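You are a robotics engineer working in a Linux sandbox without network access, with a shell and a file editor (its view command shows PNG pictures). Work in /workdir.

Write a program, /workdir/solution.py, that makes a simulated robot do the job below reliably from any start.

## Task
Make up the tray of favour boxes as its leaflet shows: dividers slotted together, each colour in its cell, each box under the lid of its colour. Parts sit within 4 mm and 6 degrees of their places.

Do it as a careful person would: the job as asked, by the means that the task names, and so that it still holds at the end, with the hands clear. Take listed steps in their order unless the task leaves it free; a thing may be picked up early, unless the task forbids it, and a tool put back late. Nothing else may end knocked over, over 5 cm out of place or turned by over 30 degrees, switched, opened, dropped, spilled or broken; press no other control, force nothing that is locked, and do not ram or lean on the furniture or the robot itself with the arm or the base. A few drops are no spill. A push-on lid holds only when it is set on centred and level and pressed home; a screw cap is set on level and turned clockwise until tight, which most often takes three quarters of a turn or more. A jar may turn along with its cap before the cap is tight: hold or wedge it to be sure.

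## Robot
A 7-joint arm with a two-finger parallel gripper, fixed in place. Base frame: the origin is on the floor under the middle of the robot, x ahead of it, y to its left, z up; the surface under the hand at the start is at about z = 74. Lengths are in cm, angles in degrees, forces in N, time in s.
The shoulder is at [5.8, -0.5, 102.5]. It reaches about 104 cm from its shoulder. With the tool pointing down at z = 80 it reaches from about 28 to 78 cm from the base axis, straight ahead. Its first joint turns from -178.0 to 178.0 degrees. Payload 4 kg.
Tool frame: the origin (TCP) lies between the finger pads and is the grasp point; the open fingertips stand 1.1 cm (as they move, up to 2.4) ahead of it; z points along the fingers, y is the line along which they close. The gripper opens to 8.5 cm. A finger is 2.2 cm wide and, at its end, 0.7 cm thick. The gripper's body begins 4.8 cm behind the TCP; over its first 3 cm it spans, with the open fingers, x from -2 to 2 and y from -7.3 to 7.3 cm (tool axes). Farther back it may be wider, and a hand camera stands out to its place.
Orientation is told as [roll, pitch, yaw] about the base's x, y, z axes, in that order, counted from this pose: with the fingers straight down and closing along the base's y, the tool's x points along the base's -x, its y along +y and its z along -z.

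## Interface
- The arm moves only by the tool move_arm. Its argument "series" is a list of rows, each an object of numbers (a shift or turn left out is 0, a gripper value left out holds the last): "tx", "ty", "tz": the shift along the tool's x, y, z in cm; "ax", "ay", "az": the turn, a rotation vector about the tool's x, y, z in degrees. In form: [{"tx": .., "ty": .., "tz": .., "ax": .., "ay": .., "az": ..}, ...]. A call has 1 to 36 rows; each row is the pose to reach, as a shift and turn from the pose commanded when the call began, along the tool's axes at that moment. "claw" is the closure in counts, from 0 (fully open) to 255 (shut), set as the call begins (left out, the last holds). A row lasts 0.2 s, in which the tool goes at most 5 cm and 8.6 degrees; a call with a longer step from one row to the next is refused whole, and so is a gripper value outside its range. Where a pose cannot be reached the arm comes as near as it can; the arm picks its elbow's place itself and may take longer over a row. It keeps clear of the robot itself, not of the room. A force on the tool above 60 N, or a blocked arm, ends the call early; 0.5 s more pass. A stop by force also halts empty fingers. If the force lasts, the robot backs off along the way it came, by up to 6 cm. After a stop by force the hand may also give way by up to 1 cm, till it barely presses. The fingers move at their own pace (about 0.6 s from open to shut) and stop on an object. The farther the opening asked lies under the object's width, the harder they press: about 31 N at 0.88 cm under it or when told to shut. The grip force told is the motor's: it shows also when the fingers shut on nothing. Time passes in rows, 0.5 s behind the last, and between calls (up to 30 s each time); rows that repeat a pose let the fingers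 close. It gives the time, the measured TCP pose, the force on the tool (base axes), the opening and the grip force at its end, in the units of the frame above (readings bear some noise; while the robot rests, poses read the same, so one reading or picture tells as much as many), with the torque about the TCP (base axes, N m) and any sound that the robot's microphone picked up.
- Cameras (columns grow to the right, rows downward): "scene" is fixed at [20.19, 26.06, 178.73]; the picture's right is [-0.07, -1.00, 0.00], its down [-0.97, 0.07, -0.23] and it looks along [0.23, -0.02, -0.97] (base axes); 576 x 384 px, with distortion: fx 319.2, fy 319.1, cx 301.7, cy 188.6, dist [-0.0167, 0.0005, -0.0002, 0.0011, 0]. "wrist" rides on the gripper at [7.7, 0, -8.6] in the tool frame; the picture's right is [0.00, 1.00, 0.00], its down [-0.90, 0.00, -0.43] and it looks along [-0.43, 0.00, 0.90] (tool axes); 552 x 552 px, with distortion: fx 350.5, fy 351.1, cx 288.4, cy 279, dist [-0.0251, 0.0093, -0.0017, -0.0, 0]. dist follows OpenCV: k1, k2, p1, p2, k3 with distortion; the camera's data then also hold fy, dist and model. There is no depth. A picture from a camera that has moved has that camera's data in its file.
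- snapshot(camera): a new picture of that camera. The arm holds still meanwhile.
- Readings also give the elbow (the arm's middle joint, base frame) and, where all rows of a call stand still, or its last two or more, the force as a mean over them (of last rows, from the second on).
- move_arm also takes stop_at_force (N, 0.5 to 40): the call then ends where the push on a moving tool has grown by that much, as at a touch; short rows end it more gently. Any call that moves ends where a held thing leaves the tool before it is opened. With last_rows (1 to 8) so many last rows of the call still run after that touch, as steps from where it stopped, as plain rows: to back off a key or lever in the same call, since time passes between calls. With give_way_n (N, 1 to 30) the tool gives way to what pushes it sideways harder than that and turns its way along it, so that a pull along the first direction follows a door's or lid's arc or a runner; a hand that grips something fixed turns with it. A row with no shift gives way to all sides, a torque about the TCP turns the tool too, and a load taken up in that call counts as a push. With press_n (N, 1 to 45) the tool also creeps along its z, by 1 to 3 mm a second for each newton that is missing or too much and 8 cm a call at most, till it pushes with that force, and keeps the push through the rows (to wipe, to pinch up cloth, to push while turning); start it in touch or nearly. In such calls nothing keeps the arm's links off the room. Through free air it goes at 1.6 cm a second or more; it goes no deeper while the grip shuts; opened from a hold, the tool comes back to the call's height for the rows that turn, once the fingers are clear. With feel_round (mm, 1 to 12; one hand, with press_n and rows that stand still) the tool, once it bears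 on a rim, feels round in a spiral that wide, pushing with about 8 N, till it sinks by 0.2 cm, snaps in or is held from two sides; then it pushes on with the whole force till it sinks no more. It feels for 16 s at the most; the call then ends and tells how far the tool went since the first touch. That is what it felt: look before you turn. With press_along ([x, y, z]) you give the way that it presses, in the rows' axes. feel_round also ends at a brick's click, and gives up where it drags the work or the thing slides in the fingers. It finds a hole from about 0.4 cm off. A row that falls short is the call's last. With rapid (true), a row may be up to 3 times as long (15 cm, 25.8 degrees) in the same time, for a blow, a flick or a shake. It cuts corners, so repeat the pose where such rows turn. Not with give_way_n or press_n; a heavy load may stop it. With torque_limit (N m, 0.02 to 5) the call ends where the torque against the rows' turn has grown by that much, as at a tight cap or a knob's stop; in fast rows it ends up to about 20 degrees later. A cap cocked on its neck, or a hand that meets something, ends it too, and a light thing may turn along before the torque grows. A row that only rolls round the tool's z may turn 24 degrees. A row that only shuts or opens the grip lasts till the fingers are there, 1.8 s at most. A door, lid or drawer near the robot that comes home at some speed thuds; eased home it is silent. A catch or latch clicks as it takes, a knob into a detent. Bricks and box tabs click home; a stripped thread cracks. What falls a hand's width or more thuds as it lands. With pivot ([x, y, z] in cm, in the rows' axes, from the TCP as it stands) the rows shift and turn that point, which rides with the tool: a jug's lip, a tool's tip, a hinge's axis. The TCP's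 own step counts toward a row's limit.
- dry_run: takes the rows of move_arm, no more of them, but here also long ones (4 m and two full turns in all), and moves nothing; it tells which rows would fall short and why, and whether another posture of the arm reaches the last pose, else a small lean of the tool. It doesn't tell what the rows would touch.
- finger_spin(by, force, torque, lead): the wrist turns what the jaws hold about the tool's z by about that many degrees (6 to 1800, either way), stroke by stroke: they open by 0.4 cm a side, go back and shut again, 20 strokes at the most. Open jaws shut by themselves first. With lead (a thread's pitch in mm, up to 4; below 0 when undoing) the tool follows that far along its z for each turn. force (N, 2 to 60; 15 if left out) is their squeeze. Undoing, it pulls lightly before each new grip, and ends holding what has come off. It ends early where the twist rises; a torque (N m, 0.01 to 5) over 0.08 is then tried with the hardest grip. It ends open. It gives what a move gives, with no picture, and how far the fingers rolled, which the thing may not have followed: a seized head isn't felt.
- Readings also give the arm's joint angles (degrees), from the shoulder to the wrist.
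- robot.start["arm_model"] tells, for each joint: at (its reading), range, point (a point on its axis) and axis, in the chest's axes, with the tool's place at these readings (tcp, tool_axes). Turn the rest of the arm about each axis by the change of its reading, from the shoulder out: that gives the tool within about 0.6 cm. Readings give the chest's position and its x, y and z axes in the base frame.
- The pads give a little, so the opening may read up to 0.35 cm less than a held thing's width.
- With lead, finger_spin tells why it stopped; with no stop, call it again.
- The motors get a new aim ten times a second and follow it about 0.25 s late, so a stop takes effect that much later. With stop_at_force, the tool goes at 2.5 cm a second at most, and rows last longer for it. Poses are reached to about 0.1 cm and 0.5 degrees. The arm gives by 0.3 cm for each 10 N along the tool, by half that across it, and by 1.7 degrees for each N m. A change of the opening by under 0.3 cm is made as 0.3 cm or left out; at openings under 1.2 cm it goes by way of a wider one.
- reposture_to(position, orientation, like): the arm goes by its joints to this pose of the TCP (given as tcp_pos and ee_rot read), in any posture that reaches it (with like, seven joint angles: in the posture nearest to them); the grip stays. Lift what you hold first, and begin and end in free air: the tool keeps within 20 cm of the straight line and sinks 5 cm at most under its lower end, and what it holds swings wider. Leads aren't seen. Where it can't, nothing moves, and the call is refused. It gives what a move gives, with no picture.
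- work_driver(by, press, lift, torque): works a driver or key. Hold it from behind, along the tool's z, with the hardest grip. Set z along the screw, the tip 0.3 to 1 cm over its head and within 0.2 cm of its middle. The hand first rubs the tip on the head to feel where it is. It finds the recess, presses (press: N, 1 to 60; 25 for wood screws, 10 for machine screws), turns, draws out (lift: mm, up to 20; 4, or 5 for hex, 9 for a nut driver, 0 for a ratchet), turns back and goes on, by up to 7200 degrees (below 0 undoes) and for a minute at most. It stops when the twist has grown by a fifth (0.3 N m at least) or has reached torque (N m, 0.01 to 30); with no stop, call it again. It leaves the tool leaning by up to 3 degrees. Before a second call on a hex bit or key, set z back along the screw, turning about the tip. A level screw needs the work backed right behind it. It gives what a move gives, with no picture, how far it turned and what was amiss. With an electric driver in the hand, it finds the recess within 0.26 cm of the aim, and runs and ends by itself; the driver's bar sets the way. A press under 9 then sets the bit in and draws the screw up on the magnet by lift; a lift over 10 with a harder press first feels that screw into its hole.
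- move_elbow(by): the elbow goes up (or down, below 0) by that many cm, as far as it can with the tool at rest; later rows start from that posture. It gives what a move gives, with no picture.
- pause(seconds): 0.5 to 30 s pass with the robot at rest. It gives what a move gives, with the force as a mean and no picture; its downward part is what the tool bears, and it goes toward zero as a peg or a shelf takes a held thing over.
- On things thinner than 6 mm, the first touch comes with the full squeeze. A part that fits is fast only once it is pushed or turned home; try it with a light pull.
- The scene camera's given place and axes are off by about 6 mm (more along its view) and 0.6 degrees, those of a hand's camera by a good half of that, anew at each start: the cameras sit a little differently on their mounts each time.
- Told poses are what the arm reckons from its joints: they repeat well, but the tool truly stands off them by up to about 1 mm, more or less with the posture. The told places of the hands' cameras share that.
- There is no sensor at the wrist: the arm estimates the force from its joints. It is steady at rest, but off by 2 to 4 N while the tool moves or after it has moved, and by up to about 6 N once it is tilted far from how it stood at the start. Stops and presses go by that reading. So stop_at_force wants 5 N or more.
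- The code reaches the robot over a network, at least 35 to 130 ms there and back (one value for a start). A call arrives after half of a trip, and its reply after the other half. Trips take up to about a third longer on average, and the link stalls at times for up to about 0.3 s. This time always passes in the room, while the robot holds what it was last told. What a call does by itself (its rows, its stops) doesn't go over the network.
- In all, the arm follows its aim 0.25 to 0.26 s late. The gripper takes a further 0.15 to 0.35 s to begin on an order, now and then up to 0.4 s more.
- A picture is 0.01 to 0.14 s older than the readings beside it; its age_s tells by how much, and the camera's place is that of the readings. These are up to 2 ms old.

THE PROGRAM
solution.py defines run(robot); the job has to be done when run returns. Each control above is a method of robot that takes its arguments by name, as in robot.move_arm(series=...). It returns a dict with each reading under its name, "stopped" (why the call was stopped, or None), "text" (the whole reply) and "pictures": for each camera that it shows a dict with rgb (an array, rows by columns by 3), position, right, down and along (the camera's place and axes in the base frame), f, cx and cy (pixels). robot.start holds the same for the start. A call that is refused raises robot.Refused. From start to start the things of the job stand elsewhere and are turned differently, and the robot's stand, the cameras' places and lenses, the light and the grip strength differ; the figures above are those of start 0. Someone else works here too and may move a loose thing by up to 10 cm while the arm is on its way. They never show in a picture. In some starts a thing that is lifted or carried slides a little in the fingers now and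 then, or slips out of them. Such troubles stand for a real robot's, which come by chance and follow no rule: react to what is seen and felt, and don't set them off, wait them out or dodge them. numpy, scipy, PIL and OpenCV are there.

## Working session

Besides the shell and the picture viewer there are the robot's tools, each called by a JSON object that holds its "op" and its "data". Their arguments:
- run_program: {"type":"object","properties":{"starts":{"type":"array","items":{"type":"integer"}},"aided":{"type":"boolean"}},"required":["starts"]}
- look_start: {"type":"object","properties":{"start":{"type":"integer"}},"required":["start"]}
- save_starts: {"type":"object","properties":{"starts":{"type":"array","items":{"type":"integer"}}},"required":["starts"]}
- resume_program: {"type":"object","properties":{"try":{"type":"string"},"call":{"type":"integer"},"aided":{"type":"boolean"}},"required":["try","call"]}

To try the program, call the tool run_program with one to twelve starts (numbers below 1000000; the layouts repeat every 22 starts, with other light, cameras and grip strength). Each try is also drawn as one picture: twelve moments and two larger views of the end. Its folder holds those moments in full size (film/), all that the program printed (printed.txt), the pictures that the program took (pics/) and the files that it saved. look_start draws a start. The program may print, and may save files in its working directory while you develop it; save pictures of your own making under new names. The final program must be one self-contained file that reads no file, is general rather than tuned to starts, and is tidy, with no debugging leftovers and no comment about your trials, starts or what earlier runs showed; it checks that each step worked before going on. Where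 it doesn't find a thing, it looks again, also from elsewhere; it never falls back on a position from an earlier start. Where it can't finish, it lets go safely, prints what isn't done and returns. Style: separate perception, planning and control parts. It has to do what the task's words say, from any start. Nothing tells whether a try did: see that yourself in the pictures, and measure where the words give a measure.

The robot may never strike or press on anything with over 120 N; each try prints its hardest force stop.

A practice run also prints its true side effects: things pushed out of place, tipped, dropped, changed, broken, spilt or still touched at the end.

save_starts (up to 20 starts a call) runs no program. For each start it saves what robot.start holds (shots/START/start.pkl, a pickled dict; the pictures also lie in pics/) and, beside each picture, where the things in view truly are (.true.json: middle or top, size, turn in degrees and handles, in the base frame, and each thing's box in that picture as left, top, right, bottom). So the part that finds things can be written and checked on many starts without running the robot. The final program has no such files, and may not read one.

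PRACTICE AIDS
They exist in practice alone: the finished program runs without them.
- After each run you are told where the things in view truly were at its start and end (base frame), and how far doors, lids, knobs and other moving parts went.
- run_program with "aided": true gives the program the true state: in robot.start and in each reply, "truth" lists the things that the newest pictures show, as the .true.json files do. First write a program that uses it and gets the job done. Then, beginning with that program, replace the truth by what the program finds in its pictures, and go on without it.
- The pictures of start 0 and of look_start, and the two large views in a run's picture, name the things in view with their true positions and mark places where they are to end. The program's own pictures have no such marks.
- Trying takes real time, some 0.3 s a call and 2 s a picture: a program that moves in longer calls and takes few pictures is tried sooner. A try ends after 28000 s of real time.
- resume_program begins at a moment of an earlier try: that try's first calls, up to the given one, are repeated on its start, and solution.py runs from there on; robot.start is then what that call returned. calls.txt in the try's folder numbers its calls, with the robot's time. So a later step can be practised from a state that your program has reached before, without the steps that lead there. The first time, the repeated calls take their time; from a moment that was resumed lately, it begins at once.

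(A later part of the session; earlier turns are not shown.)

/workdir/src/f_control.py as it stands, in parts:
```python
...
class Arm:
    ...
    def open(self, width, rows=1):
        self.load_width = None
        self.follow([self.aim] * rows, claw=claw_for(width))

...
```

View /workdir/runs/042_start408/film.png

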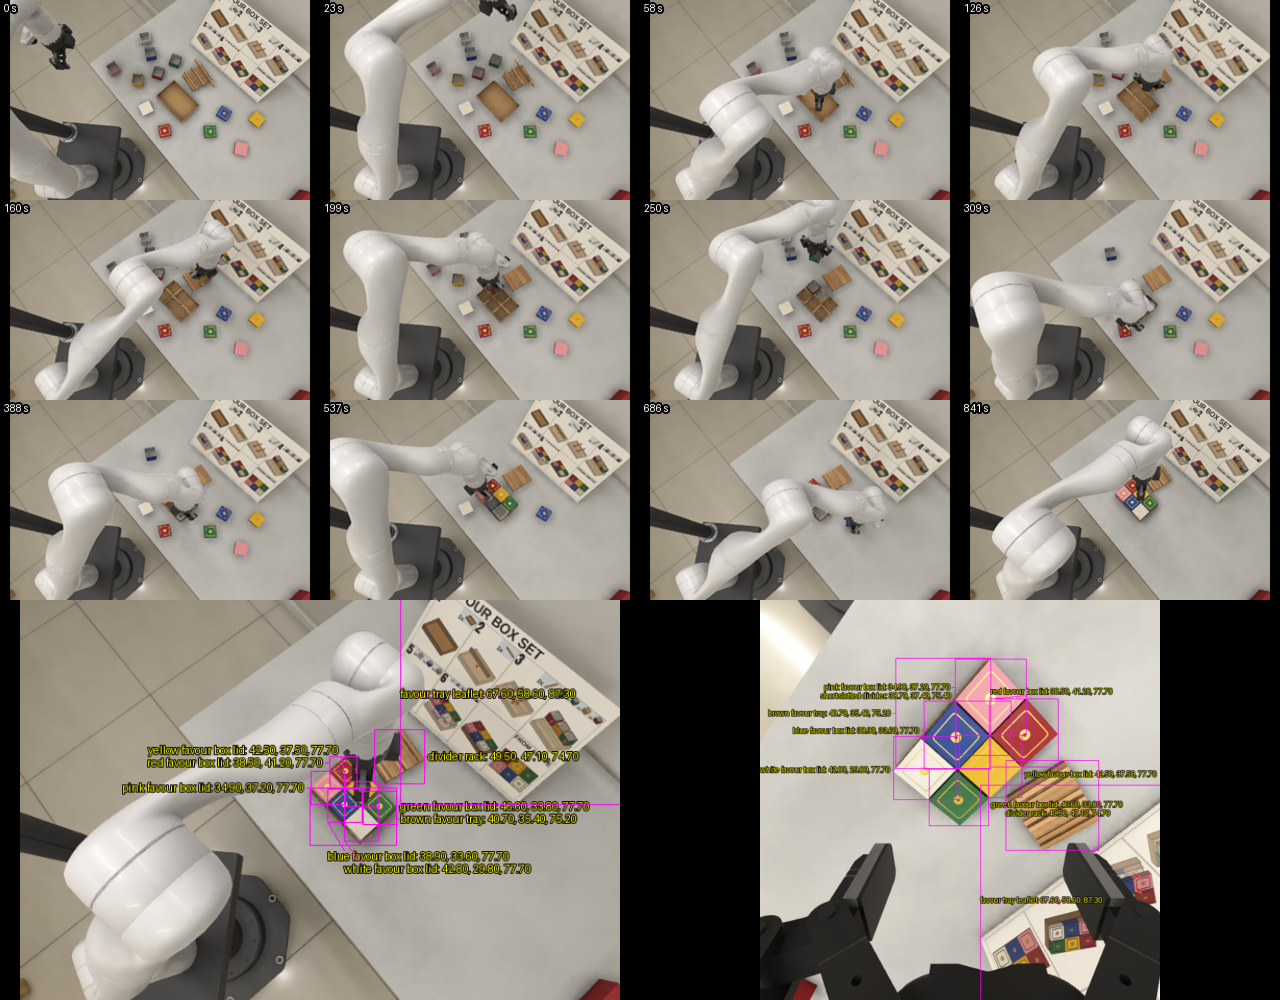

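{"op": "run_program", "data": {"starts": [411,412,413,414,415,416,417,418,419,420,421], "aided": false}}

```text
start 411: the program ran to its end; ended at 577 s after 339 calls; force stops 0; side effects: none; picture: runs/043_start411/film.png
truly, at the start (base frame, cm): brown favour tray middle [44.5, 22.6, 75.2], turned -45.0 degrees; long slotted divider middle [49.5, 41.5, 76.1], turned -41.0 degrees; short slotted divider middle [44.5, 35.7, 76.1], turned -41.0 degrees; short slotted divider middle [47.0, 38.6, 76.1], turned -41.0 degrees; red favour box middle [25.3, 33.9, 76.0], turned 20.0 degrees; red favour box lid middle [74.8, 13.3, 74.8], turned -16.0 degrees; yellow favour box middle [11.6, 39.7, 76.0], turned 59.0 degrees; yellow favour box lid middle [42.0, 8.1, 74.8], turned -164.0 degrees; green favour box middle [36.1, 46.1, 76.0], turned 129.0 degrees; green favour box lid middle [61.7, 16.4, 74.8], turned -97.0 degrees; pink favour box middle [29.6, 54.7, 76.0], turned 139.0 degrees; pink favour box lid middle [32.1, 17.9, 74.8], turned -103.0 degrees; blue favour box middle [16.7, 31.1, 76.0], turned 120.0 degrees; blue favour box lid middle [69.0, 6.3, 74.8], turned 43.0 degrees; white favour box middle [19.2, 46.0, 76.0], turned 27.0 degrees; white favour box lid middle [50.6, 0.1, 74.8], turned -178.0 degrees
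truly, at the end (base frame, cm): brown favour tray middle [43.9, 22.3, 75.2], turned -45.0 degrees; red favour box lid middle [42.0, 28.2, 77.7], turned 44.0 degrees; yellow favour box lid middle [45.8, 24.3, 77.7], turned 134.0 degrees; green favour box lid middle [49.7, 20.4, 77.7], turned -136.0 degrees; pink favour box lid middle [38.2, 24.4, 77.7], turned -135.0 degrees; blue favour box lid middle [42.0, 20.5, 77.7], turned 44.0 degrees; white favour box lid middle [45.8, 16.6, 77.7], turned -135.0 degrees; divider rack middle [47.0, 38.6, 74.7], turned -41.0 degrees; favour tray leaflet middle [78.5, 37.6, 87.3], turned -37.0 degrees
The tray is made up.

start 412: the program ran to its end; ended at 636 s after 362 calls; force stops 0; side effects: none; picture: runs/043_start412/film.png
truly, at the start (base frame, cm): brown favour tray middle [45.0, 17.6, 75.2], turned 81.0 degrees; long slotted divider middle [72.0, 19.5, 76.1], turned -89.0 degrees; short slotted divider middle [64.4, 19.4, 76.1], turned -89.0 degrees; short slotted divider middle [68.2, 19.5, 76.1], turned -89.0 degrees; red favour box middle [54.5, 56.7, 76.0], turned 89.0 degrees; red favour box lid middle [54.7, 2.8, 74.8], turned 59.0 degrees; yellow favour box middle [61.6, 39.0, 76.0], turned -145.0 degrees; yellow favour box lid middle [56.5, -10.4, 74.8], turned 70.0 degrees; green favour box middle [66.4, 30.1, 76.0], turned -93.0 degrees; green favour box lid middle [74.9, -6.5, 74.8], turned -16.0 degrees; pink favour box middle [58.3, 16.6, 76.0], turned 169.0 degrees; pink favour box lid middle [43.4, -4.6, 74.8], turned 41.0 degrees; blue favour box middle [43.0, 52.9, 76.0], turned -141.0 degrees; blue favour box lid middle [66.0, -1.9, 74.8], turned 111.0 degrees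; white favour box middle [45.4, 37.0, 76.0], turned -59.0 degrees; white favour box lid middle [53.9, -20.3, 74.8], turned -30.0 degrees
truly, at the end (base frame, cm): brown favour tray middle [45.4, 17.9, 75.2], turned 81.0 degrees; short slotted divider middle [45.9, 20.7, 75.4], turned 171.0 degrees; short slotted divider middle [45.1, 15.3, 75.4], turned 172.0 degrees; red favour box lid middle [49.0, 22.9, 77.7], turned 81.0 degrees; yellow favour box lid middle [48.3, 17.6, 77.7], turned 171.0 degrees; green favour box lid middle [47.4, 12.2, 77.7], turned 81.0 degrees; pink favour box lid middle [43.7, 23.7, 77.7], turned 81.0 degrees; blue favour box lid middle [42.9, 18.4, 77.7], turned 81.0 degrees; white favour box lid middle [42.1, 13.0, 77.7], turned -9.0 degrees; divider rack middle [68.2, 19.5, 74.7], turned -89.0 degrees; favour tray leaflet middle [85.7, 22.0, 87.3], turned -90.0 degrees
The tray is made up.

start 413: the program ran to its end; ended at 668 s after 374 calls; force stops 0; side effects: none; picture: runs/043_start413/film.png
truly, at the start (base frame, cm): brown favour tray middle [42.6, 26.5, 75.2], turned -48.0 degrees; long slotted divider middle [55.1, 41.0, 76.1], turned -73.0 degrees; short slotted divider middle [47.8, 38.8, 76.1], turned -73.0 degrees; short slotted divider middle [51.5, 39.9, 76.1], turned -73.0 degrees; red favour box middle [31.5, 20.5, 76.0], turned -70.0 degrees; red favour box lid middle [39.5, 11.0, 74.8], turned 102.0 degrees; yellow favour box middle [12.6, 41.3, 76.0], turned -142.0 degrees; yellow favour box lid middle [61.9, 27.8, 74.8], turned -137.0 degrees; green favour box middle [22.6, 29.3, 76.0], turned -131.0 degrees; green favour box lid middle [59.1, -5.2, 74.8], turned 71.0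 degrees; pink favour box middle [30.7, 37.0, 76.0], turned -87.0 degrees; pink favour box lid middle [51.5, 5.3, 74.8], turned 119.0 degrees; blue favour box middle [35.7, 44.3, 76.0], turned -88.0 degrees; blue favour box lid middle [57.4, 14.7, 74.8], turned -118.0 degrees; white favour box middle [34.0, 59.5, 76.0], turned -43.0 degrees; white favour box lid middle [70.2, 9.8, 74.8], turned -30.0 degrees
truly, at the end (base frame, cm): brown favour tray middle [42.3, 26.5, 75.2], turned -49.0 degrees; short slotted divider middle [40.6, 28.5, 75.4], turned -138.0 degrees; red favour box lid middle [40.8, 32.4, 77.7], turned 132.0 degrees; yellow favour box lid middle [44.4, 28.3, 77.7], turned 132.0 degrees; green favour box lid middle [48.0, 24.2, 77.7], turned 42.0 degrees; pink favour box lid middle [36.8, 28.7, 77.7], turned 132.0 degrees; blue favour box lid middle [40.4, 24.7, 77.7], turned -48.0 degrees; white favour box lid middle [44.0, 20.6, 77.7], turned 42.0 degrees; divider rack middle [51.4, 39.9, 74.7], turned -73.0 degrees; favour tray leaflet middle [66.4, 55.3, 87.3], turned -43.0 degrees
The tray is made up.

start 414: the program ran to its end; ended at 574 s after 331 calls; force stops 0; side effects: none; picture: runs/043_start414/film.png
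truly, at the start (base frame, cm): brown favour tray middle [49.1, 24.5, 75.2], turned -34.0 degrees; long slotted divider middle [57.6, 45.7, 76.1], turned -61.0 degrees; short slotted divider middle [51.0, 42.0, 76.1], turned -61.0 degrees; short slotted divider middle [54.3, 43.8, 76.1], turned -61.0 degrees; red favour box middle [36.1, 21.0, 76.0], turned -118.0 degrees; red favour box lid middle [41.9, 14.3, 74.8], turned 114.0 degrees; yellow favour box middle [34.6, 34.7, 76.0], turned -135.0 degrees; yellow favour box lid middle [68.0, -6.5, 74.8], turned 113.0 degrees; green favour box middle [29.5, 43.0, 76.0], turned 70.0 degrees; green favour box lid middle [71.9, 29.6, 74.8], turned 88.0 degrees; pink favour box middle [34.7, 59.1, 76.0], turned -120.0 degrees; pink favour box lid middle [67.0, 15.5, 74.8], turned -107.0 degrees; blue favour box middle [18.7, 39.4, 76.0], turned 178.0 degrees; blue favour box lid middle [60.9, -1.0, 74.8], turned 158.0 degrees; white favour box middle [42.3, 40.0, 76.0], turned -46.0 degrees; white favour box lid middle [58.9, 10.0, 74.8], turned -71.0 degrees
truly, at the end (base frame, cm): brown favour tray middle [48.7, 24.8, 75.2], turned -33.0 degrees; long slotted divider middle [48.7, 24.9, 75.4], turned 147.0 degrees; red favour box lid middle [45.6, 30.1, 77.7], turned 147.0 degrees; yellow favour box lid middle [50.2, 27.2, 77.7], turned 57.0 degrees; green favour box lid middle [54.8, 24.1, 77.7], turned 57.0 degrees; pink favour box lid middle [42.7, 25.7, 77.7], turned -33.0 degrees; blue favour box lid middle [47.2, 22.7, 77.7], turned -123.0 degrees; white favour box lid middle [51.7, 19.6, 77.7], turned -33.0 degrees; divider rack middle [54.3, 43.8, 74.7], turned -61.0 degrees; favour tray leaflet middle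 [67.6, 59.1, 87.3], turned -48.0 degrees
The tray is made up.

start 415: the program ran to its end; ended at 658 s after 371 calls; force stops 0; side effects: none; picture: runs/043_start415/film.png
truly, at the start (base frame, cm): brown favour tray middle [48.8, 23.7, 75.2], turned -38.0 degrees; long slotted divider middle [61.4, 39.5, 76.1], turned -45.0 degrees; short slotted divider middle [56.0, 34.1, 76.1], turned -45.0 degrees; short slotted divider middle [58.7, 36.8, 76.1], turned -45.0 degrees; red favour box middle [40.2, 42.6, 76.0], turned 140.0 degrees; red favour box lid middle [78.6, 2.6, 74.8], turned -111.0 degrees; yellow favour box middle [27.4, 43.3, 76.0], turned -100.0 degrees; yellow favour box lid middle [58.4, 9.1, 74.8], turned -27.0 degrees; green favour box middle [31.4, 25.0, 76.0], turned -75.0 degrees; green favour box lid middle [68.2, 0.6, 74.8], turned 95.0 degrees; pink favour box middle [39.0, 33.3, 76.0], turned 133.0 degrees; pink favour box lid middle [71.6, 30.6, 74.8], turned 21.0 degrees; blue favour box middle [23.7, 32.0, 76.0], turned 59.0 degrees; blue favour box lid middle [67.3, 17.7, 74.8], turned 55.0 degrees; white favour box middle [36.7, 17.8, 76.0], turned 42.0 degrees; white favour box lid middle [48.0, 6.8, 74.8], turned 75.0 degrees
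truly, at the end (base frame, cm): brown favour tray middle [48.6, 23.6, 75.2], turned -38.0 degrees; long slotted divider middle [48.6, 23.7, 75.4], turned -38.0 degrees; red favour box lid middle [46.1, 29.2, 77.7], turned -39.0 degrees; yellow favour box lid middle [50.2, 25.8, 77.7], turned -38.0 degrees; green favour box lid middle [54.6, 22.4, 77.7], turned 52.0 degrees; pink favour box lid middle [42.6, 25.0, 77.7], turned 51.0 degrees; blue favour box lid middle [46.9, 21.6, 77.7], turned 52.0 degrees; white favour box lid middle [51.1, 18.2, 77.7], turned 142.0 degrees; divider rack middle [58.7, 36.7, 74.7], turned -45.0 degrees; favour tray leaflet middle [69.3, 60.0, 87.3], turned -47.0 degrees
The tray is made up.

start 416: the program ran to its end; ended at 638 s after 343 calls; force stops 0; side effects: none; picture: runs/043_start416/film.png
truly, at the start (base frame, cm): brown favour tray middle [38.7, 28.2, 75.2], turned -52.0 degrees; long slotted divider middle [54.3, 41.6, 76.1], turned -33.0 degrees; short slotted divider middle [50.2, 35.2, 76.1], turned -33.0 degrees; short slotted divider middle [52.2, 38.4, 76.1], turned -33.0 degrees; red favour box middle [19.1, 46.9, 76.0], turned -122.0 degrees; red favour box lid middle [30.1, 18.9, 74.8], turned -10.0 degrees; yellow favour box middle [36.4, 13.7, 76.0], turned -39.0 degrees; yellow favour box lid middle [56.9, 22.1, 74.8], turned 27.0 degrees; green favour box middle [35.3, 50.5, 76.0], turned 41.0 degrees; green favour box lid middle [67.8, 1.1, 74.8], turned -121.0 degrees; pink favour box middle [25.8, 34.9, 76.0], turned -156.0 degrees; pink favour box lid middle [49.0, 11.1, 74.8], turned -92.0 degrees; blue favour box middle [32.8, 61.1, 76.0], turned 33.0 degrees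; blue favour box lid middle [41.6, 5.0, 74.8], turned 61.0 degrees; white favour box middle [24.9, 57.7, 76.0], turned -62.0 degrees; white favour box lid middle [54.4, 1.1, 74.8], turned 158.0 degrees
truly, at the end (base frame, cm): brown favour tray middle [38.7, 28.2, 75.2], turned -52.0 degrees; short slotted divider middle [37.1, 30.4, 75.4], turned 38.0 degrees; red favour box lid middle [37.5, 34.1, 77.7], turned -52.0 degrees; yellow favour box lid middle [40.9, 29.9, 77.7], turned 128.0 degrees; green favour box lid middle [44.4, 25.5, 77.7], turned -142.0 degrees; pink favour box lid middle [33.3, 30.8, 77.7], turned -52.0 degrees; blue favour box lid middle [36.7, 26.6, 77.7], turned 128.0 degrees; white favour box lid middle [40.0, 22.4, 77.7], turned -142.0 degrees; divider rack middle [52.2, 38.3, 74.7], turned -33.0 degrees; favour tray leaflet middle [68.3, 52.4, 87.3], turned -40.0 degrees
The tray is made up.

start 417: the program ran to its end; ended at 624 s after 359 calls; force stops 0; side effects: none; picture: runs/043_start417/film.png
truly, at the start (base frame, cm): brown favour tray middle [37.7, 28.3, 75.2], turned 85.0 degrees; long slotted divider middle [59.6, 46.6, 76.1], turned -42.0 degrees; short slotted divider middle [54.5, 41.0, 76.1], turned -42.0 degrees; short slotted divider middle [57.0, 43.8, 76.1], turned -42.0 degrees; red favour box middle [32.0, 46.4, 76.0], turned 6.0 degrees; red favour box lid middle [54.0, 19.2, 74.8], turned -120.0 degrees; yellow favour box middle [15.0, 57.7, 76.0], turned 105.0 degrees; yellow favour box lid middle [65.1, 34.0, 74.8], turned -124.0 degrees; green favour box middle [34.7, 57.4, 76.0], turned -54.0 degrees; green favour box lid middle [69.9, 17.8, 74.8], turned 117.0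 degrees; pink favour box middle [47.2, 54.9, 76.0], turned -43.0 degrees; pink favour box lid middle [60.3, 25.2, 74.8], turned -11.0 degrees; blue favour box middle [25.3, 62.0, 76.0], turned -147.0 degrees; blue favour box lid middle [77.5, 35.5, 74.8], turned 35.0 degrees; white favour box middle [16.9, 48.5, 76.0], turned -144.0 degrees; white favour box lid middle [59.1, 12.1, 74.8], turned 8.0 degrees
truly, at the end (base frame, cm): brown favour tray middle [37.4, 29.0, 75.2], turned 85.0 degrees; short slotted divider middle [37.7, 31.7, 75.4], turned -5.0 degrees; short slotted divider middle [37.1, 26.3, 75.4], turned -6.0 degrees; red favour box lid middle [40.5, 34.1, 77.7], turned -95.0 degrees; yellow favour box lid middle [40.1, 28.7, 77.7], turned -95.0 degrees; green favour box lid middle [39.5, 23.3, 77.7], turned 175.0 degrees; pink favour box lid middle [35.2, 34.6, 77.7], turned -6.0 degrees; blue favour box lid middle [34.7, 29.2, 77.7], turned 84.0 degrees; white favour box lid middle [34.1, 23.8, 77.7], turned -5.0 degrees; divider rack middle [57.0, 43.7, 74.7], turned -42.0 degrees; favour tray leaflet middle [64.7, 60.3, 87.3], turned -46.0 degrees
The tray is made up.

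start 418: the program ran to its end; ended at 629 s after 375 calls; force stops 0; side effects: none; picture: runs/043_start418/film.png
truly, at the start (base frame, cm): brown favour tray middle [43.8, 16.0, 75.2], turned -89.0 degrees; long slotted divider middle [58.7, 36.3, 76.1], turned -51.0 degrees; short slotted divider middle [52.8, 31.6, 76.1], turned -51.0 degrees; short slotted divider middle [55.7, 33.9, 76.1], turned -51.0 degrees; red favour box middle [37.0, 47.0, 76.0], turned -143.0 degrees; red favour box lid middle [64.5, 14.9, 74.8], turned 138.0 degrees; yellow favour box middle [28.5, 24.1, 76.0], turned -9.0 degrees; yellow favour box lid middle [53.2, -3.4, 74.8], turned -154.0 degrees; green favour box middle [35.4, 28.2, 76.0], turned -57.0 degrees; green favour box lid middle [80.3, 7.0, 74.8], turned -65.0 degrees; pink favour box middle [26.7, 46.6, 76.0], turned 73.0 degrees; pink favour box lid middle [77.7, 21.9, 74.8], turned 109.0 degrees; blue favour box middle [20.0, 37.5, 76.0], turned -96.0 degrees; blue favour box lid middle [77.4, -9.1, 74.8], turned -86.0 degrees; white favour box middle [45.3, 41.9, 76.0], turned -170.0 degrees; white favour box lid middle [59.9, 2.3, 74.8], turned -36.0 degrees
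truly, at the end (base frame, cm): brown favour tray middle [44.1, 16.3, 75.2], turned -89.0 degrees; short slotted divider middle [44.1, 19.1, 75.4], turned 1.0 degrees; red favour box lid middle [46.8, 21.8, 77.7], turned 90.0 degrees; yellow favour box lid middle [46.8, 16.5, 77.7], turned -89.0 degrees; green favour box lid middle [46.9, 11.0, 77.7], turned 1.0 degrees; pink favour box lid middle [41.4, 21.7, 77.7], turned 91.0 degrees; blue favour box lid middle [41.5, 16.3, 77.7], turned -89.0 degrees; white favour box lid middle [41.5, 10.8, 77.7], turned 1.0 degrees; divider rack middle [55.7, 33.9, 74.7], turned -51.0 degrees; favour tray leaflet middle [67.9, 51.8, 87.3], turned -46.0 degrees
The tray is made up.

start 419: the program ran to its end; ended at 569 s after 348 calls; force stops 0; side effects: none; picture: runs/043_start419/film.png
truly, at the start (base frame, cm): brown favour tray middle [57.5, 14.5, 75.2], turned -90.0 degrees; long slotted divider middle [74.6, 18.7, 76.1], turned -88.0 degrees; short slotted divider middle [67.0, 18.5, 76.1], turned -88.0 degrees; short slotted divider middle [70.8, 18.6, 76.1], turned -88.0 degrees; red favour box middle [50.0, 50.5, 76.0], turned 147.0 degrees; red favour box lid middle [45.9, 24.8, 74.8], turned 36.0 degrees; yellow favour box middle [65.3, 30.4, 76.0], turned -175.0 degrees; yellow favour box lid middle [50.3, -5.8, 74.8], turned -28.0 degrees; green favour box middle [71.5, 42.5, 76.0], turned 99.0 degrees; green favour box lid middle [62.6, -15.0, 74.8], turned 127.0 degrees; pink favour box middle [48.5, 37.2, 76.0], turned 64.0 degrees; pink favour box lid middle [59.9, 0.0, 74.8], turned -123.0 degrees; blue favour box middle [44.0, 11.4, 76.0], turned -143.0 degrees; blue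 favour box lid middle [70.9, 4.9, 74.8], turned -120.0 degrees; white favour box middle [58.5, 42.9, 76.0], turned -124.0 degrees; white favour box lid middle [71.5, -22.4, 74.8], turned -59.0 degrees
truly, at the end (base frame, cm): brown favour tray middle [57.9, 14.8, 75.2], turned -91.0 degrees; short slotted divider middle [57.9, 17.5, 75.4], turned 180.0 degrees; red favour box lid middle [60.7, 20.2, 77.7], turned -1.0 degrees; yellow favour box lid middle [60.6, 14.8, 77.7], turned 90.0 degrees; green favour box lid middle [60.6, 9.4, 77.7], turned -90.0 degrees; pink favour box lid middle [55.2, 20.4, 77.7], turned 180.0 degrees; blue favour box lid middle [55.3, 14.9, 77.7], turned -90.0 degrees; white favour box lid middle [55.3, 9.4, 77.7], turned -1.0 degrees; divider rack middle [70.8, 18.6, 74.7], turned -88.0 degrees; favour tray leaflet middle [96.1, 16.4, 87.3], turned -88.0 degrees
The tray is made up.

start 420: the program ran to its end; ended at 1221 s after 507 calls; force stops 0; side effects: fv lid green on the floor; picture: runs/043_start420/film.png
truly, at the start (base frame, cm): brown favour tray middle [47.9, 19.9, 75.2], turned 38.0 degrees; long slotted divider middle [66.4, 32.5, 76.1], turned -39.0 degrees; short slotted divider middle [61.6, 26.5, 76.1], turned -39.0 degrees; short slotted divider middle [64.0, 29.5, 76.1], turned -39.0 degrees; red favour box middle [35.1, 40.5, 76.0], turned -39.0 degrees; red favour box lid middle [56.2, 9.6, 74.8], turned 81.0 degrees; yellow favour box middle [25.4, 41.4, 76.0], turned -17.0 degrees; yellow favour box lid middle [84.5, 9.9, 74.8], turned -47.0 degrees; green favour box middle [72.5, 16.8, 76.0], turned -129.0 degrees; green favour box lid middle [73.6, -17.1, 74.8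], turned -147.0 degrees; pink favour box middle [51.0, 51.2, 76.0], turned 130.0 degrees; pink favour box lid middle [64.2, 0.0, 74.8], turned 119.0 degrees; blue favour box middle [29.0, 24.9, 76.0], turned -27.0 degrees; blue favour box lid middle [68.8, 9.1, 74.8], turned -123.0 degrees; white favour box middle [44.6, 38.5, 76.0], turned 57.0 degrees; white favour box lid middle [73.8, -4.9, 74.8], turned -166.0 degrees
truly, at the end (base frame, cm): brown favour tray middle [48.1, 20.0, 75.2], turned 38.0 degrees; long slotted divider middle [48.1, 20.0, 75.4], turned 38.0 degrees; short slotted divider middle [50.3, 21.7, 75.4], turned -51.0 degrees; short slotted divider middle [46.0, 18.3, 75.4], turned 128.0 degrees; red favour box lid middle [54.1, 21.1, 77.7], turned 128.0 degrees; yellow favour box middle [49.8, 17.8, 76.3], turned -52.0 degrees; yellow favour box lid middle [49.8, 17.8, 77.7], turned -52.0 degrees; green favour box middle [45.5, 14.5, 76.3], turned -142.0 degrees; green favour box lid middle [33.6, 4.6, 0.8], turned -39.0 degrees; pink favour box middle [50.7, 25.3, 76.3], turned 38.0 degrees; pink favour box lid middle [64.2, 0.0, 74.8], turned 119.0 degrees; blue favour box middle [46.4, 22.1, 76.3], turned -52.0 degrees; blue favour box lid middle [68.8, 9.1, 74.8], turned -123.0 degrees; white favour box middle [42.2, 18.7, 76.3], turned -52.0 degrees; white favour box lid middle [73.8, -4.9, 74.8], turned -166.0 degrees; divider rack middle [64.0, 29.4, 74.7], turned -39.0 degrees
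Stopped: the green lid was not found. Not in place: green lid, pink lid, blue lid, white lid.

start 421: the program ran to its end; ended at 570 s after 341 calls; force stops 0; side effects: none; picture: runs/043_start421/film.png
truly, at the start (base frame, cm): brown favour tray middle [38.5, 31.6, 75.2], turned 40.0 degrees; long slotted divider middle [52.3, 47.8, 76.1], turned -51.0 degrees; short slotted divider middle [46.4, 43.0, 76.1], turned -51.0 degrees; short slotted divider middle [49.4, 45.4, 76.1], turned -51.0 degrees; red favour box middle [18.5, 44.8, 76.0], turned 138.0 degrees; red favour box lid middle [44.6, 14.3, 74.8], turned 72.0 degrees; yellow favour box middle [22.4, 34.2, 76.0], turned -110.0 degrees; yellow favour box lid middle [63.2, 3.9, 74.8], turned 121.0 degrees; green favour box middle [35.0, 55.6, 76.0], turned 77.0 degrees; green favour box lid middle [54.6, 12.3, 74.8], turned -42.0 degrees; pink favour box middle [30.0, 64.4, 76.0], turned 158.0 degrees; pink favour box lid middle [73.0, 30.9, 74.8], turned -158.0 degrees; blue favour box middle [9.9, 52.7, 76.0], turned 177.0 degrees; blue favour box lid middle [49.6, 24.8, 74.8], turned -32.0 degrees; white favour box middle [31.4, 46.2, 76.0], turned -76.0 degrees; white favour box lid middle [59.5, 19.3, 74.8], turned 69.0 degrees
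truly, at the end (base frame, cm): brown favour tray middle [38.7, 30.9, 75.2], turned 40.0 degrees; short slotted divider middle [36.6, 29.1, 75.4], turned -51.0 degrees; red favour box lid middle [32.8, 29.5, 77.7], turned 129.0 degrees; yellow favour box lid middle [37.0, 33.0, 77.7], turned 130.0 degrees; green favour box lid middle [41.2, 36.5, 77.7], turned -50.0 degrees; pink favour box lid middle [36.2, 25.3, 77.7], turned -51.0 degrees; blue favour box lid middle [40.5, 28.7, 77.7], turned 40.0 degrees; white favour box lid middle [44.6, 32.3, 77.7], turned 130.0 degrees; divider rack middle [49.3, 45.4, 74.7], turned -51.0 degrees; favour tray leaflet middle [61.7, 59.2, 87.3], turned -46.0 degrees
The tray is made up.
```

```bash
cd /workdir && cat > tmp/chk2.py <<'EOF'
import numpy as np
D={
400:((50.1,25.5,-135),[(56.0,27.5,-45),(52.0,23.6,-135),(48.2,19.8,45),(52.1,31.2,45),(48.3,27.4,135),(44.3,23.5,-45)]),
401:((50.1,15.6,-84),[(52.3,21.3,6),(52.8,16.0,-174),(53.3,10.4,6),(46.9,20.8,-174),(47.4,15.4,5),(47.9,10.0,95)]),
402:((50.2,31.2,-45),[(48.4,36.9,-136),(52.3,33.1,134),(56.1,29.2,135),(44.6,33.2,-46),(48.3,29.4,44),(52.2,25.5,-45)]),
403:((37.3,47.0,121),[(36.9,53.2,121),(39.7,48.5,31),(42.4,43.8,-60),(32.3,50.4,30),(35.1,45.8,121),(37.8,40.9,-60)]),
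404:((48.6,22.4,-54),[(47.6,28.5,36),(50.8,24.1,-54),(54.0,19.7,-54),(43.3,25.3,-144),(46.4,20.9,-144),(49.7,16.5,36)]),
405:((48.7,8.6,141),[(46.3,14.2,51),(50.5,10.7,141),(54.7,7.3,-39),(42.8,10.1,-40),(47.0,6.6,-129),(51.3,3.1,-39)]),
406:((39.2,27.0,105),[(40.6,33.0,-166),(41.8,27.7,15),(43.2,22.4,104),(35.3,31.6,-166),(36.6,26.4,-75),(38.0,21.1,-166)]),
407:((40.2,34.0,118),[(40.2,40.2,-152),(42.7,35.3,118),(45.3,30.4,117),(35.4,37.6,-152),(37.9,32.8,-62),(40.5,28.0,-153)]),
408:((40.7,35.4,-43),[(38.5,41.2,137),(42.5,37.5,-42),(46.6,33.8,-132),(34.9,37.2,137),(38.9,33.6,48),(42.8,29.8,47)]),
409:((44.6,29.8,-45),[(42.8,35.5,46),(46.6,31.7,45),(50.5,27.8,-135),(39.0,31.7,45),(42.8,27.9,44),(46.6,24.1,-45)]),
410:((48.8,20.2,-136),[(54.7,21.9,134),(50.8,18.2,-46),(46.9,14.3,-46),(50.8,25.7,-136),(46.9,21.9,-136),(43.1,18.2,44)]),
}
def check(D):
  for s,(t,L) in D.items():
    a=np.radians(t[2]); R=np.array([[np.cos(a),-np.sin(a)],[np.sin(a),np.cos(a)]])
    loc=(np.array(L)[:,:2]-t[:2])@R
    want=np.array([(x,y) for y in (2.72,-2.72) for x in (-5.44,0,5.44)])
    e=[np.linalg.norm(loc-k*want,axis=1).max() for k in (1,-1)]
    print(s,np.round(min(e),2),'as tray' if e[0]<e[1] else 'half turn',max(abs((l[2]-t[2]+45)%90-45) for l in L))
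if __name__=='__main__': check(D)
EOF
python3 tmp/chk2.py
```

```text
400 0.15 as tray 0
401 0.12 as tray 1
402 0.19 as tray 1
403 0.24 half turn 1
404 0.14 as tray 0
405 0.19 half turn 1
406 0.19 half turn 1
407 0.19 half turn 1
408 0.2 as tray 1
409 0.17 as tray 1
410 0.26 as tray 0
```

View /workdir/runs/043_start420/film.png

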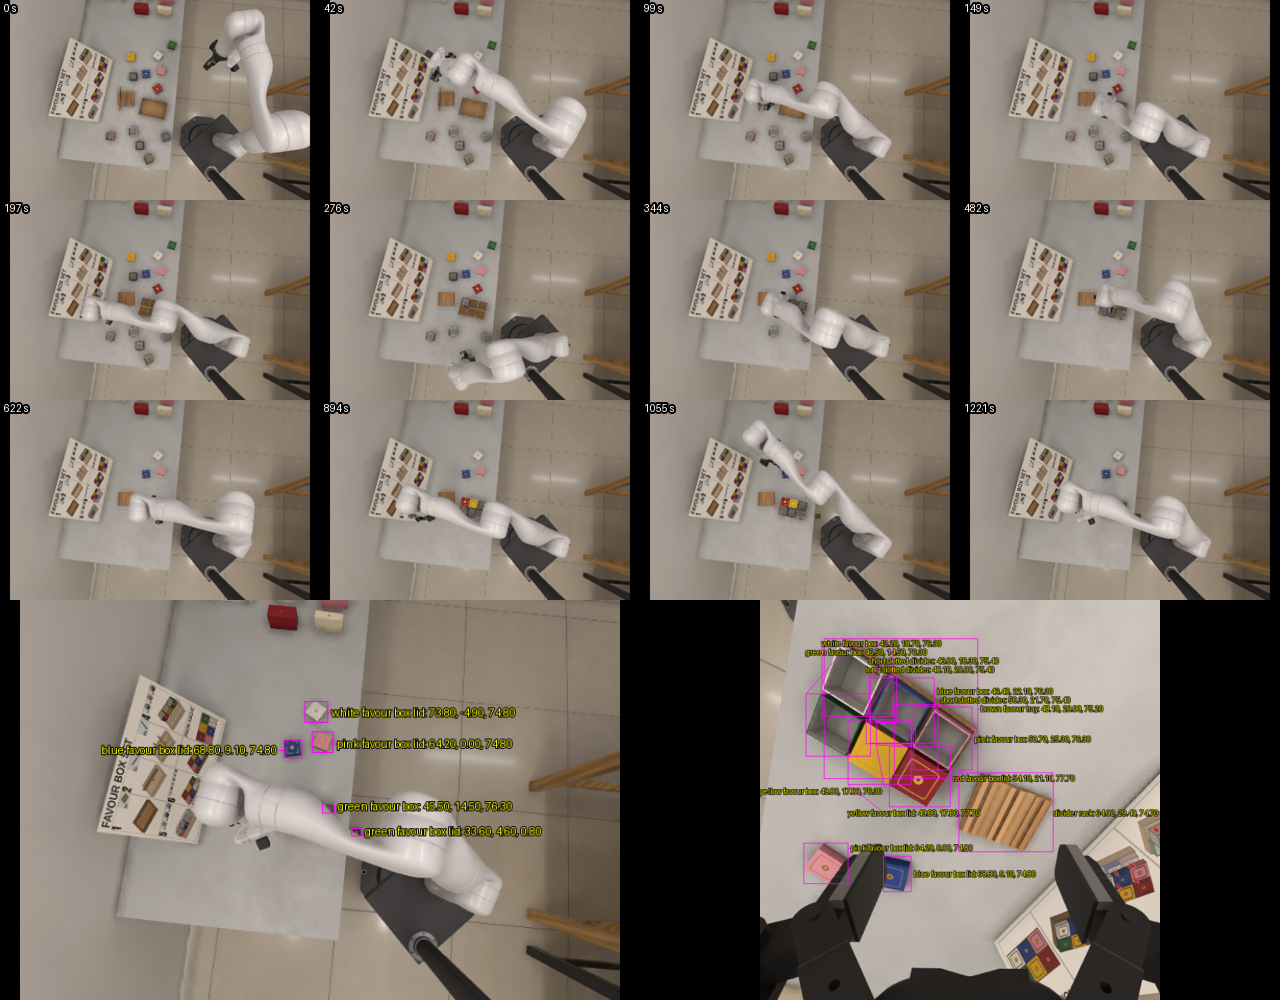

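```bash
cd /workdir && sed -n 255,330p runs/043_start420/calls.txt | cut -c1-170; ls runs/043_start420/pics | wc -l; cat tmp/sheet.py
```

```text
255 426.9 s move_arm
256 427.8 s move_arm
257 427.8 s snapshot
258 431.6 s move_arm
259 432.8 s move_arm
260 433.8 s move_arm
261 434.9 s move_arm
262 435.7 s move_arm
263 435.7 s snapshot
264 439.0 s move_arm
265 439.1 s snapshot
266 439.9 s move_arm
267 440.9 s move_arm
268 441.6 s move_arm
269 443.4 s move_arm
270 444.5 s move_arm
271 448.2 s move_arm
272 451.3 s move_arm
273 451.4 s snapshot
274 452.6 s move_arm
275 453.3 s move_arm
276 454.1 s move_arm
277 457.4 s move_arm
278 459.0 s move_arm
279 460.1 s move_arm
280 461.3 s move_arm
281 462.7 s move_arm
282 463.8 s move_arm
283 463.9 s snapshot
284 464.9 s move_arm
285 466.6 s move_arm
286 467.8 s move_arm
287 471.2 s move_arm
288 472.8 s move_arm
289 472.8 s snapshot
290 474.5 s move_arm
291 475.2 s move_arm
292 475.3 s snapshot
293 479.1 s move_arm
294 480.0 s move_arm
295 481.2 s move_arm
296 482.3 s move_arm
297 483.1 s move_arm
298 483.1 s snapshot
299 487.7 s move_arm
300 487.8 s snapshot
301 488.8 s move_arm
302 490.6 s move_arm
303 491.9 s move_arm
304 494.6 s move_arm
305 498.6 s move_arm
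306 499.1 s move_arm
307 500.3 s move_arm
308 503.4 s move_arm
309 503.5 s snapshot
310 507.2 s move_arm
311 507.3 s snapshot
312 511.1 s move_arm
313 511.1 s snapshot
314 531.8 s move_arm
315 536.4 s move_arm
316 538.5 s move_arm
317 538.6 s snapshot
318 542.4 s move_arm
319 542.4 s snapshot
320 546.2 s move_arm
321 546.2 s snapshot
322 550.0 s move_arm
323 550.1 s snapshot
324 575.7 s move_arm
325 580.3 s move_arm
326 581.4 s move_arm
327 581.5 s snapshot
328 585.3 s move_arm
329 585.3 s snapshot
330 589.1 s move_arm
292
import sys
from PIL import Image,ImageDraw
d,W,S=sys.argv[1],int(sys.argv[2]),int(sys.argv[3]); ks=sys.argv[4:]
M=Image.new('RGB',(S*W,S*((len(ks)+W-1)//W)))
for i,k in enumerate(ks):
    t=Image.open(f'runs/{d}/pics/{int(k):03d}_wrist.png').resize((S,S),Image.LANCZOS); ImageDraw.Draw(t).text((4,4),k,fill='red',font_size=20); M.paste(t,(S*(i%W),S*(i//W)))
M.save('tmp/m1.png')
```

```bash
cd /workdir && cat dev/show.py | head -30; python3 dev/show.py 043_start420 4 283 289 292 298 300 309 311 313 2>&1 | tail -3
```

```text
exec(open('/workdir/dev/lib.py').read())
def load(run):
    C,S=pickle.load(open(glob.glob(f'/workdir/runs/{run}/log.pkl')[0],'rb')); return C,S
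def view_at(C,S,k,mount=None):
    base=S[0].get("base",0) if S else 0
    while C[k-1-base][0]!='snapshot': k-=1
    r=C[k-1-base][2]; prev=[c[2] for c in C[:k-base] if 'tcp_pos' in c[2]][-1]
    return mkview(prev,r['pictures']['wrist'],S[0]['mount'] if S else np.zeros(6)),prev,r
if __name__=='__main__':
    C,S=load(sys.argv[1]); ims=[]
    for k in map(int,sys.argv[3:]):
        v,prev,r=view_at(C,S,k)
        im=np.ascontiguousarray(r['pictures']['wrist']['rgb'][...,::-1]); cv2.putText(im,str(k),(5,25),0,.8,(0,0,255),2); ims.append(im)
        if os.environ.get('T'): print(k,[(t['name'],t['centre'],t['yaw'],t['tilt']) for t in r.get('truth') or [] if os.environ['T'] in t['name']])
    sheet(ims,int(sys.argv[2]))
    C,S=pickle.load(open(glob.glob(f'/workdir/runs/{run}/log.pkl')[0],'rb')); return C,S
                         ~~~~~~~~~~~~~~~~~~~~~~~~~~~~~~~~~~~~~~~~~^^^
IndexError: list index out of range
```

View /workdir/tmp/m1.png

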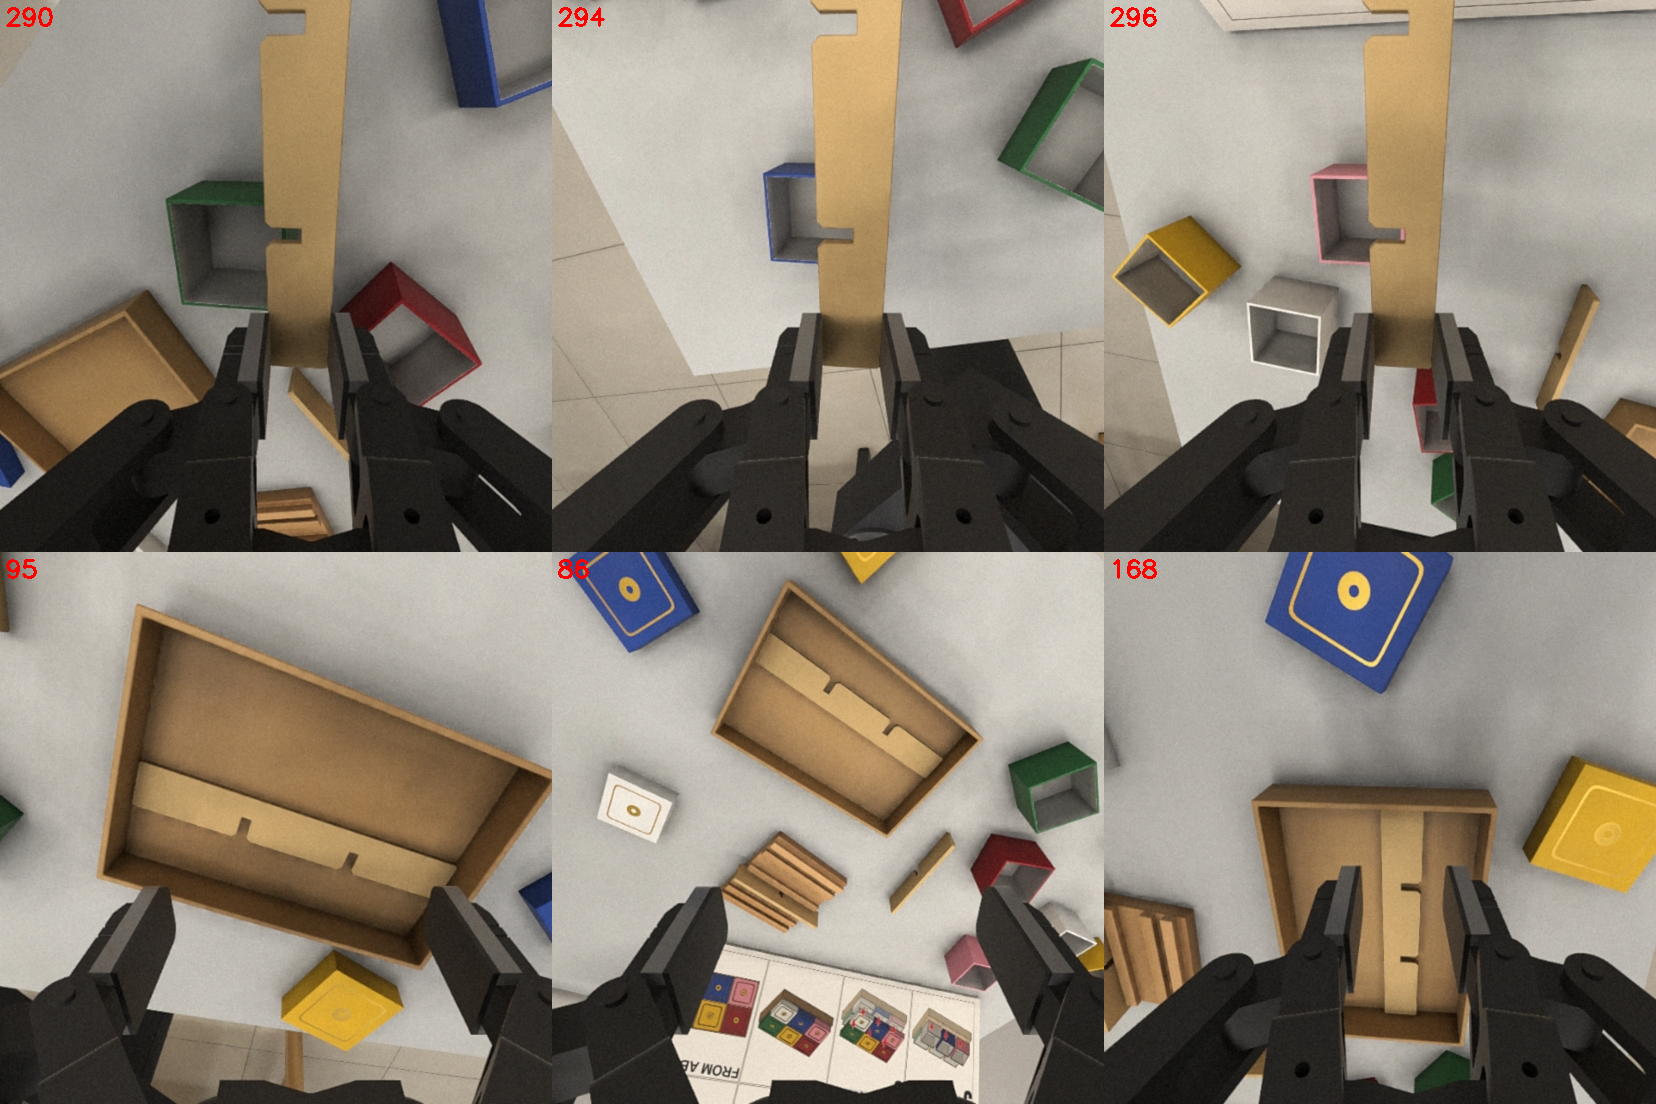

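```bash
cd /workdir && ls runs/043_start420/pics | head -5; python3 - <<'EOF'
import json,glob,re
calls=[l.split() for l in open('/workdir/runs/043_start420/calls.txt') if l.strip() and l.split()[0].isdigit()]
snaps=[c for c in calls if c[-1]=='snapshot']
print(len(snaps))
fs=sorted(glob.glob('/workdir/runs/043_start420/pics/*.png'))
print(len(fs))
for i,c in enumerate(snaps):
    if 270<int(c[0])<320: print(i+1,c)
print([f.split('/')[-1] for f in fs[60:90]])
EOF
```

```text
000_scene.json
000_scene.png
000_wrist.json
000_wrist.png
007_wrist.json
144
146
60 ['273', '451.4', 's', 'snapshot']
61 ['283', '463.9', 's', 'snapshot']
62 ['289', '472.8', 's', 'snapshot']
63 ['292', '475.3', 's', 'snapshot']
64 ['298', '483.1', 's', 'snapshot']
65 ['300', '487.8', 's', 'snapshot']
66 ['309', '503.5', 's', 'snapshot']
67 ['311', '507.3', 's', 'snapshot']
68 ['313', '511.1', 's', 'snapshot']
69 ['317', '538.6', 's', 'snapshot']
70 ['319', '542.4', 's', 'snapshot']
['299_wrist.png', '307_wrist.png', '318_wrist.png', '324_wrist.png', '327_wrist.png', '334_wrist.png', '336_wrist.png', '345_wrist.png', '347_wrist.png', '350_wrist.png', '355_wrist.png', '357_wrist.png', '359_wrist.png', '361_wrist.png', '366_wrist.png', '368_wrist.png', '370_wrist.png', '372_wrist.png', '377_wrist.png', '379_wrist.png', '381_wrist.png', '383_wrist.png', '388_wrist.png', '390_wrist.png', '392_wrist.png', '394_wrist.png', '399_wrist.png', '401_wrist.png', '403_wrist.png', '405_wrist.png']
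```

```bash
cd /workdir && python3 tmp/sheet.py 043_start420 4 400 307 318 324 327 334 336 345 347
```

```text
(no output)
```

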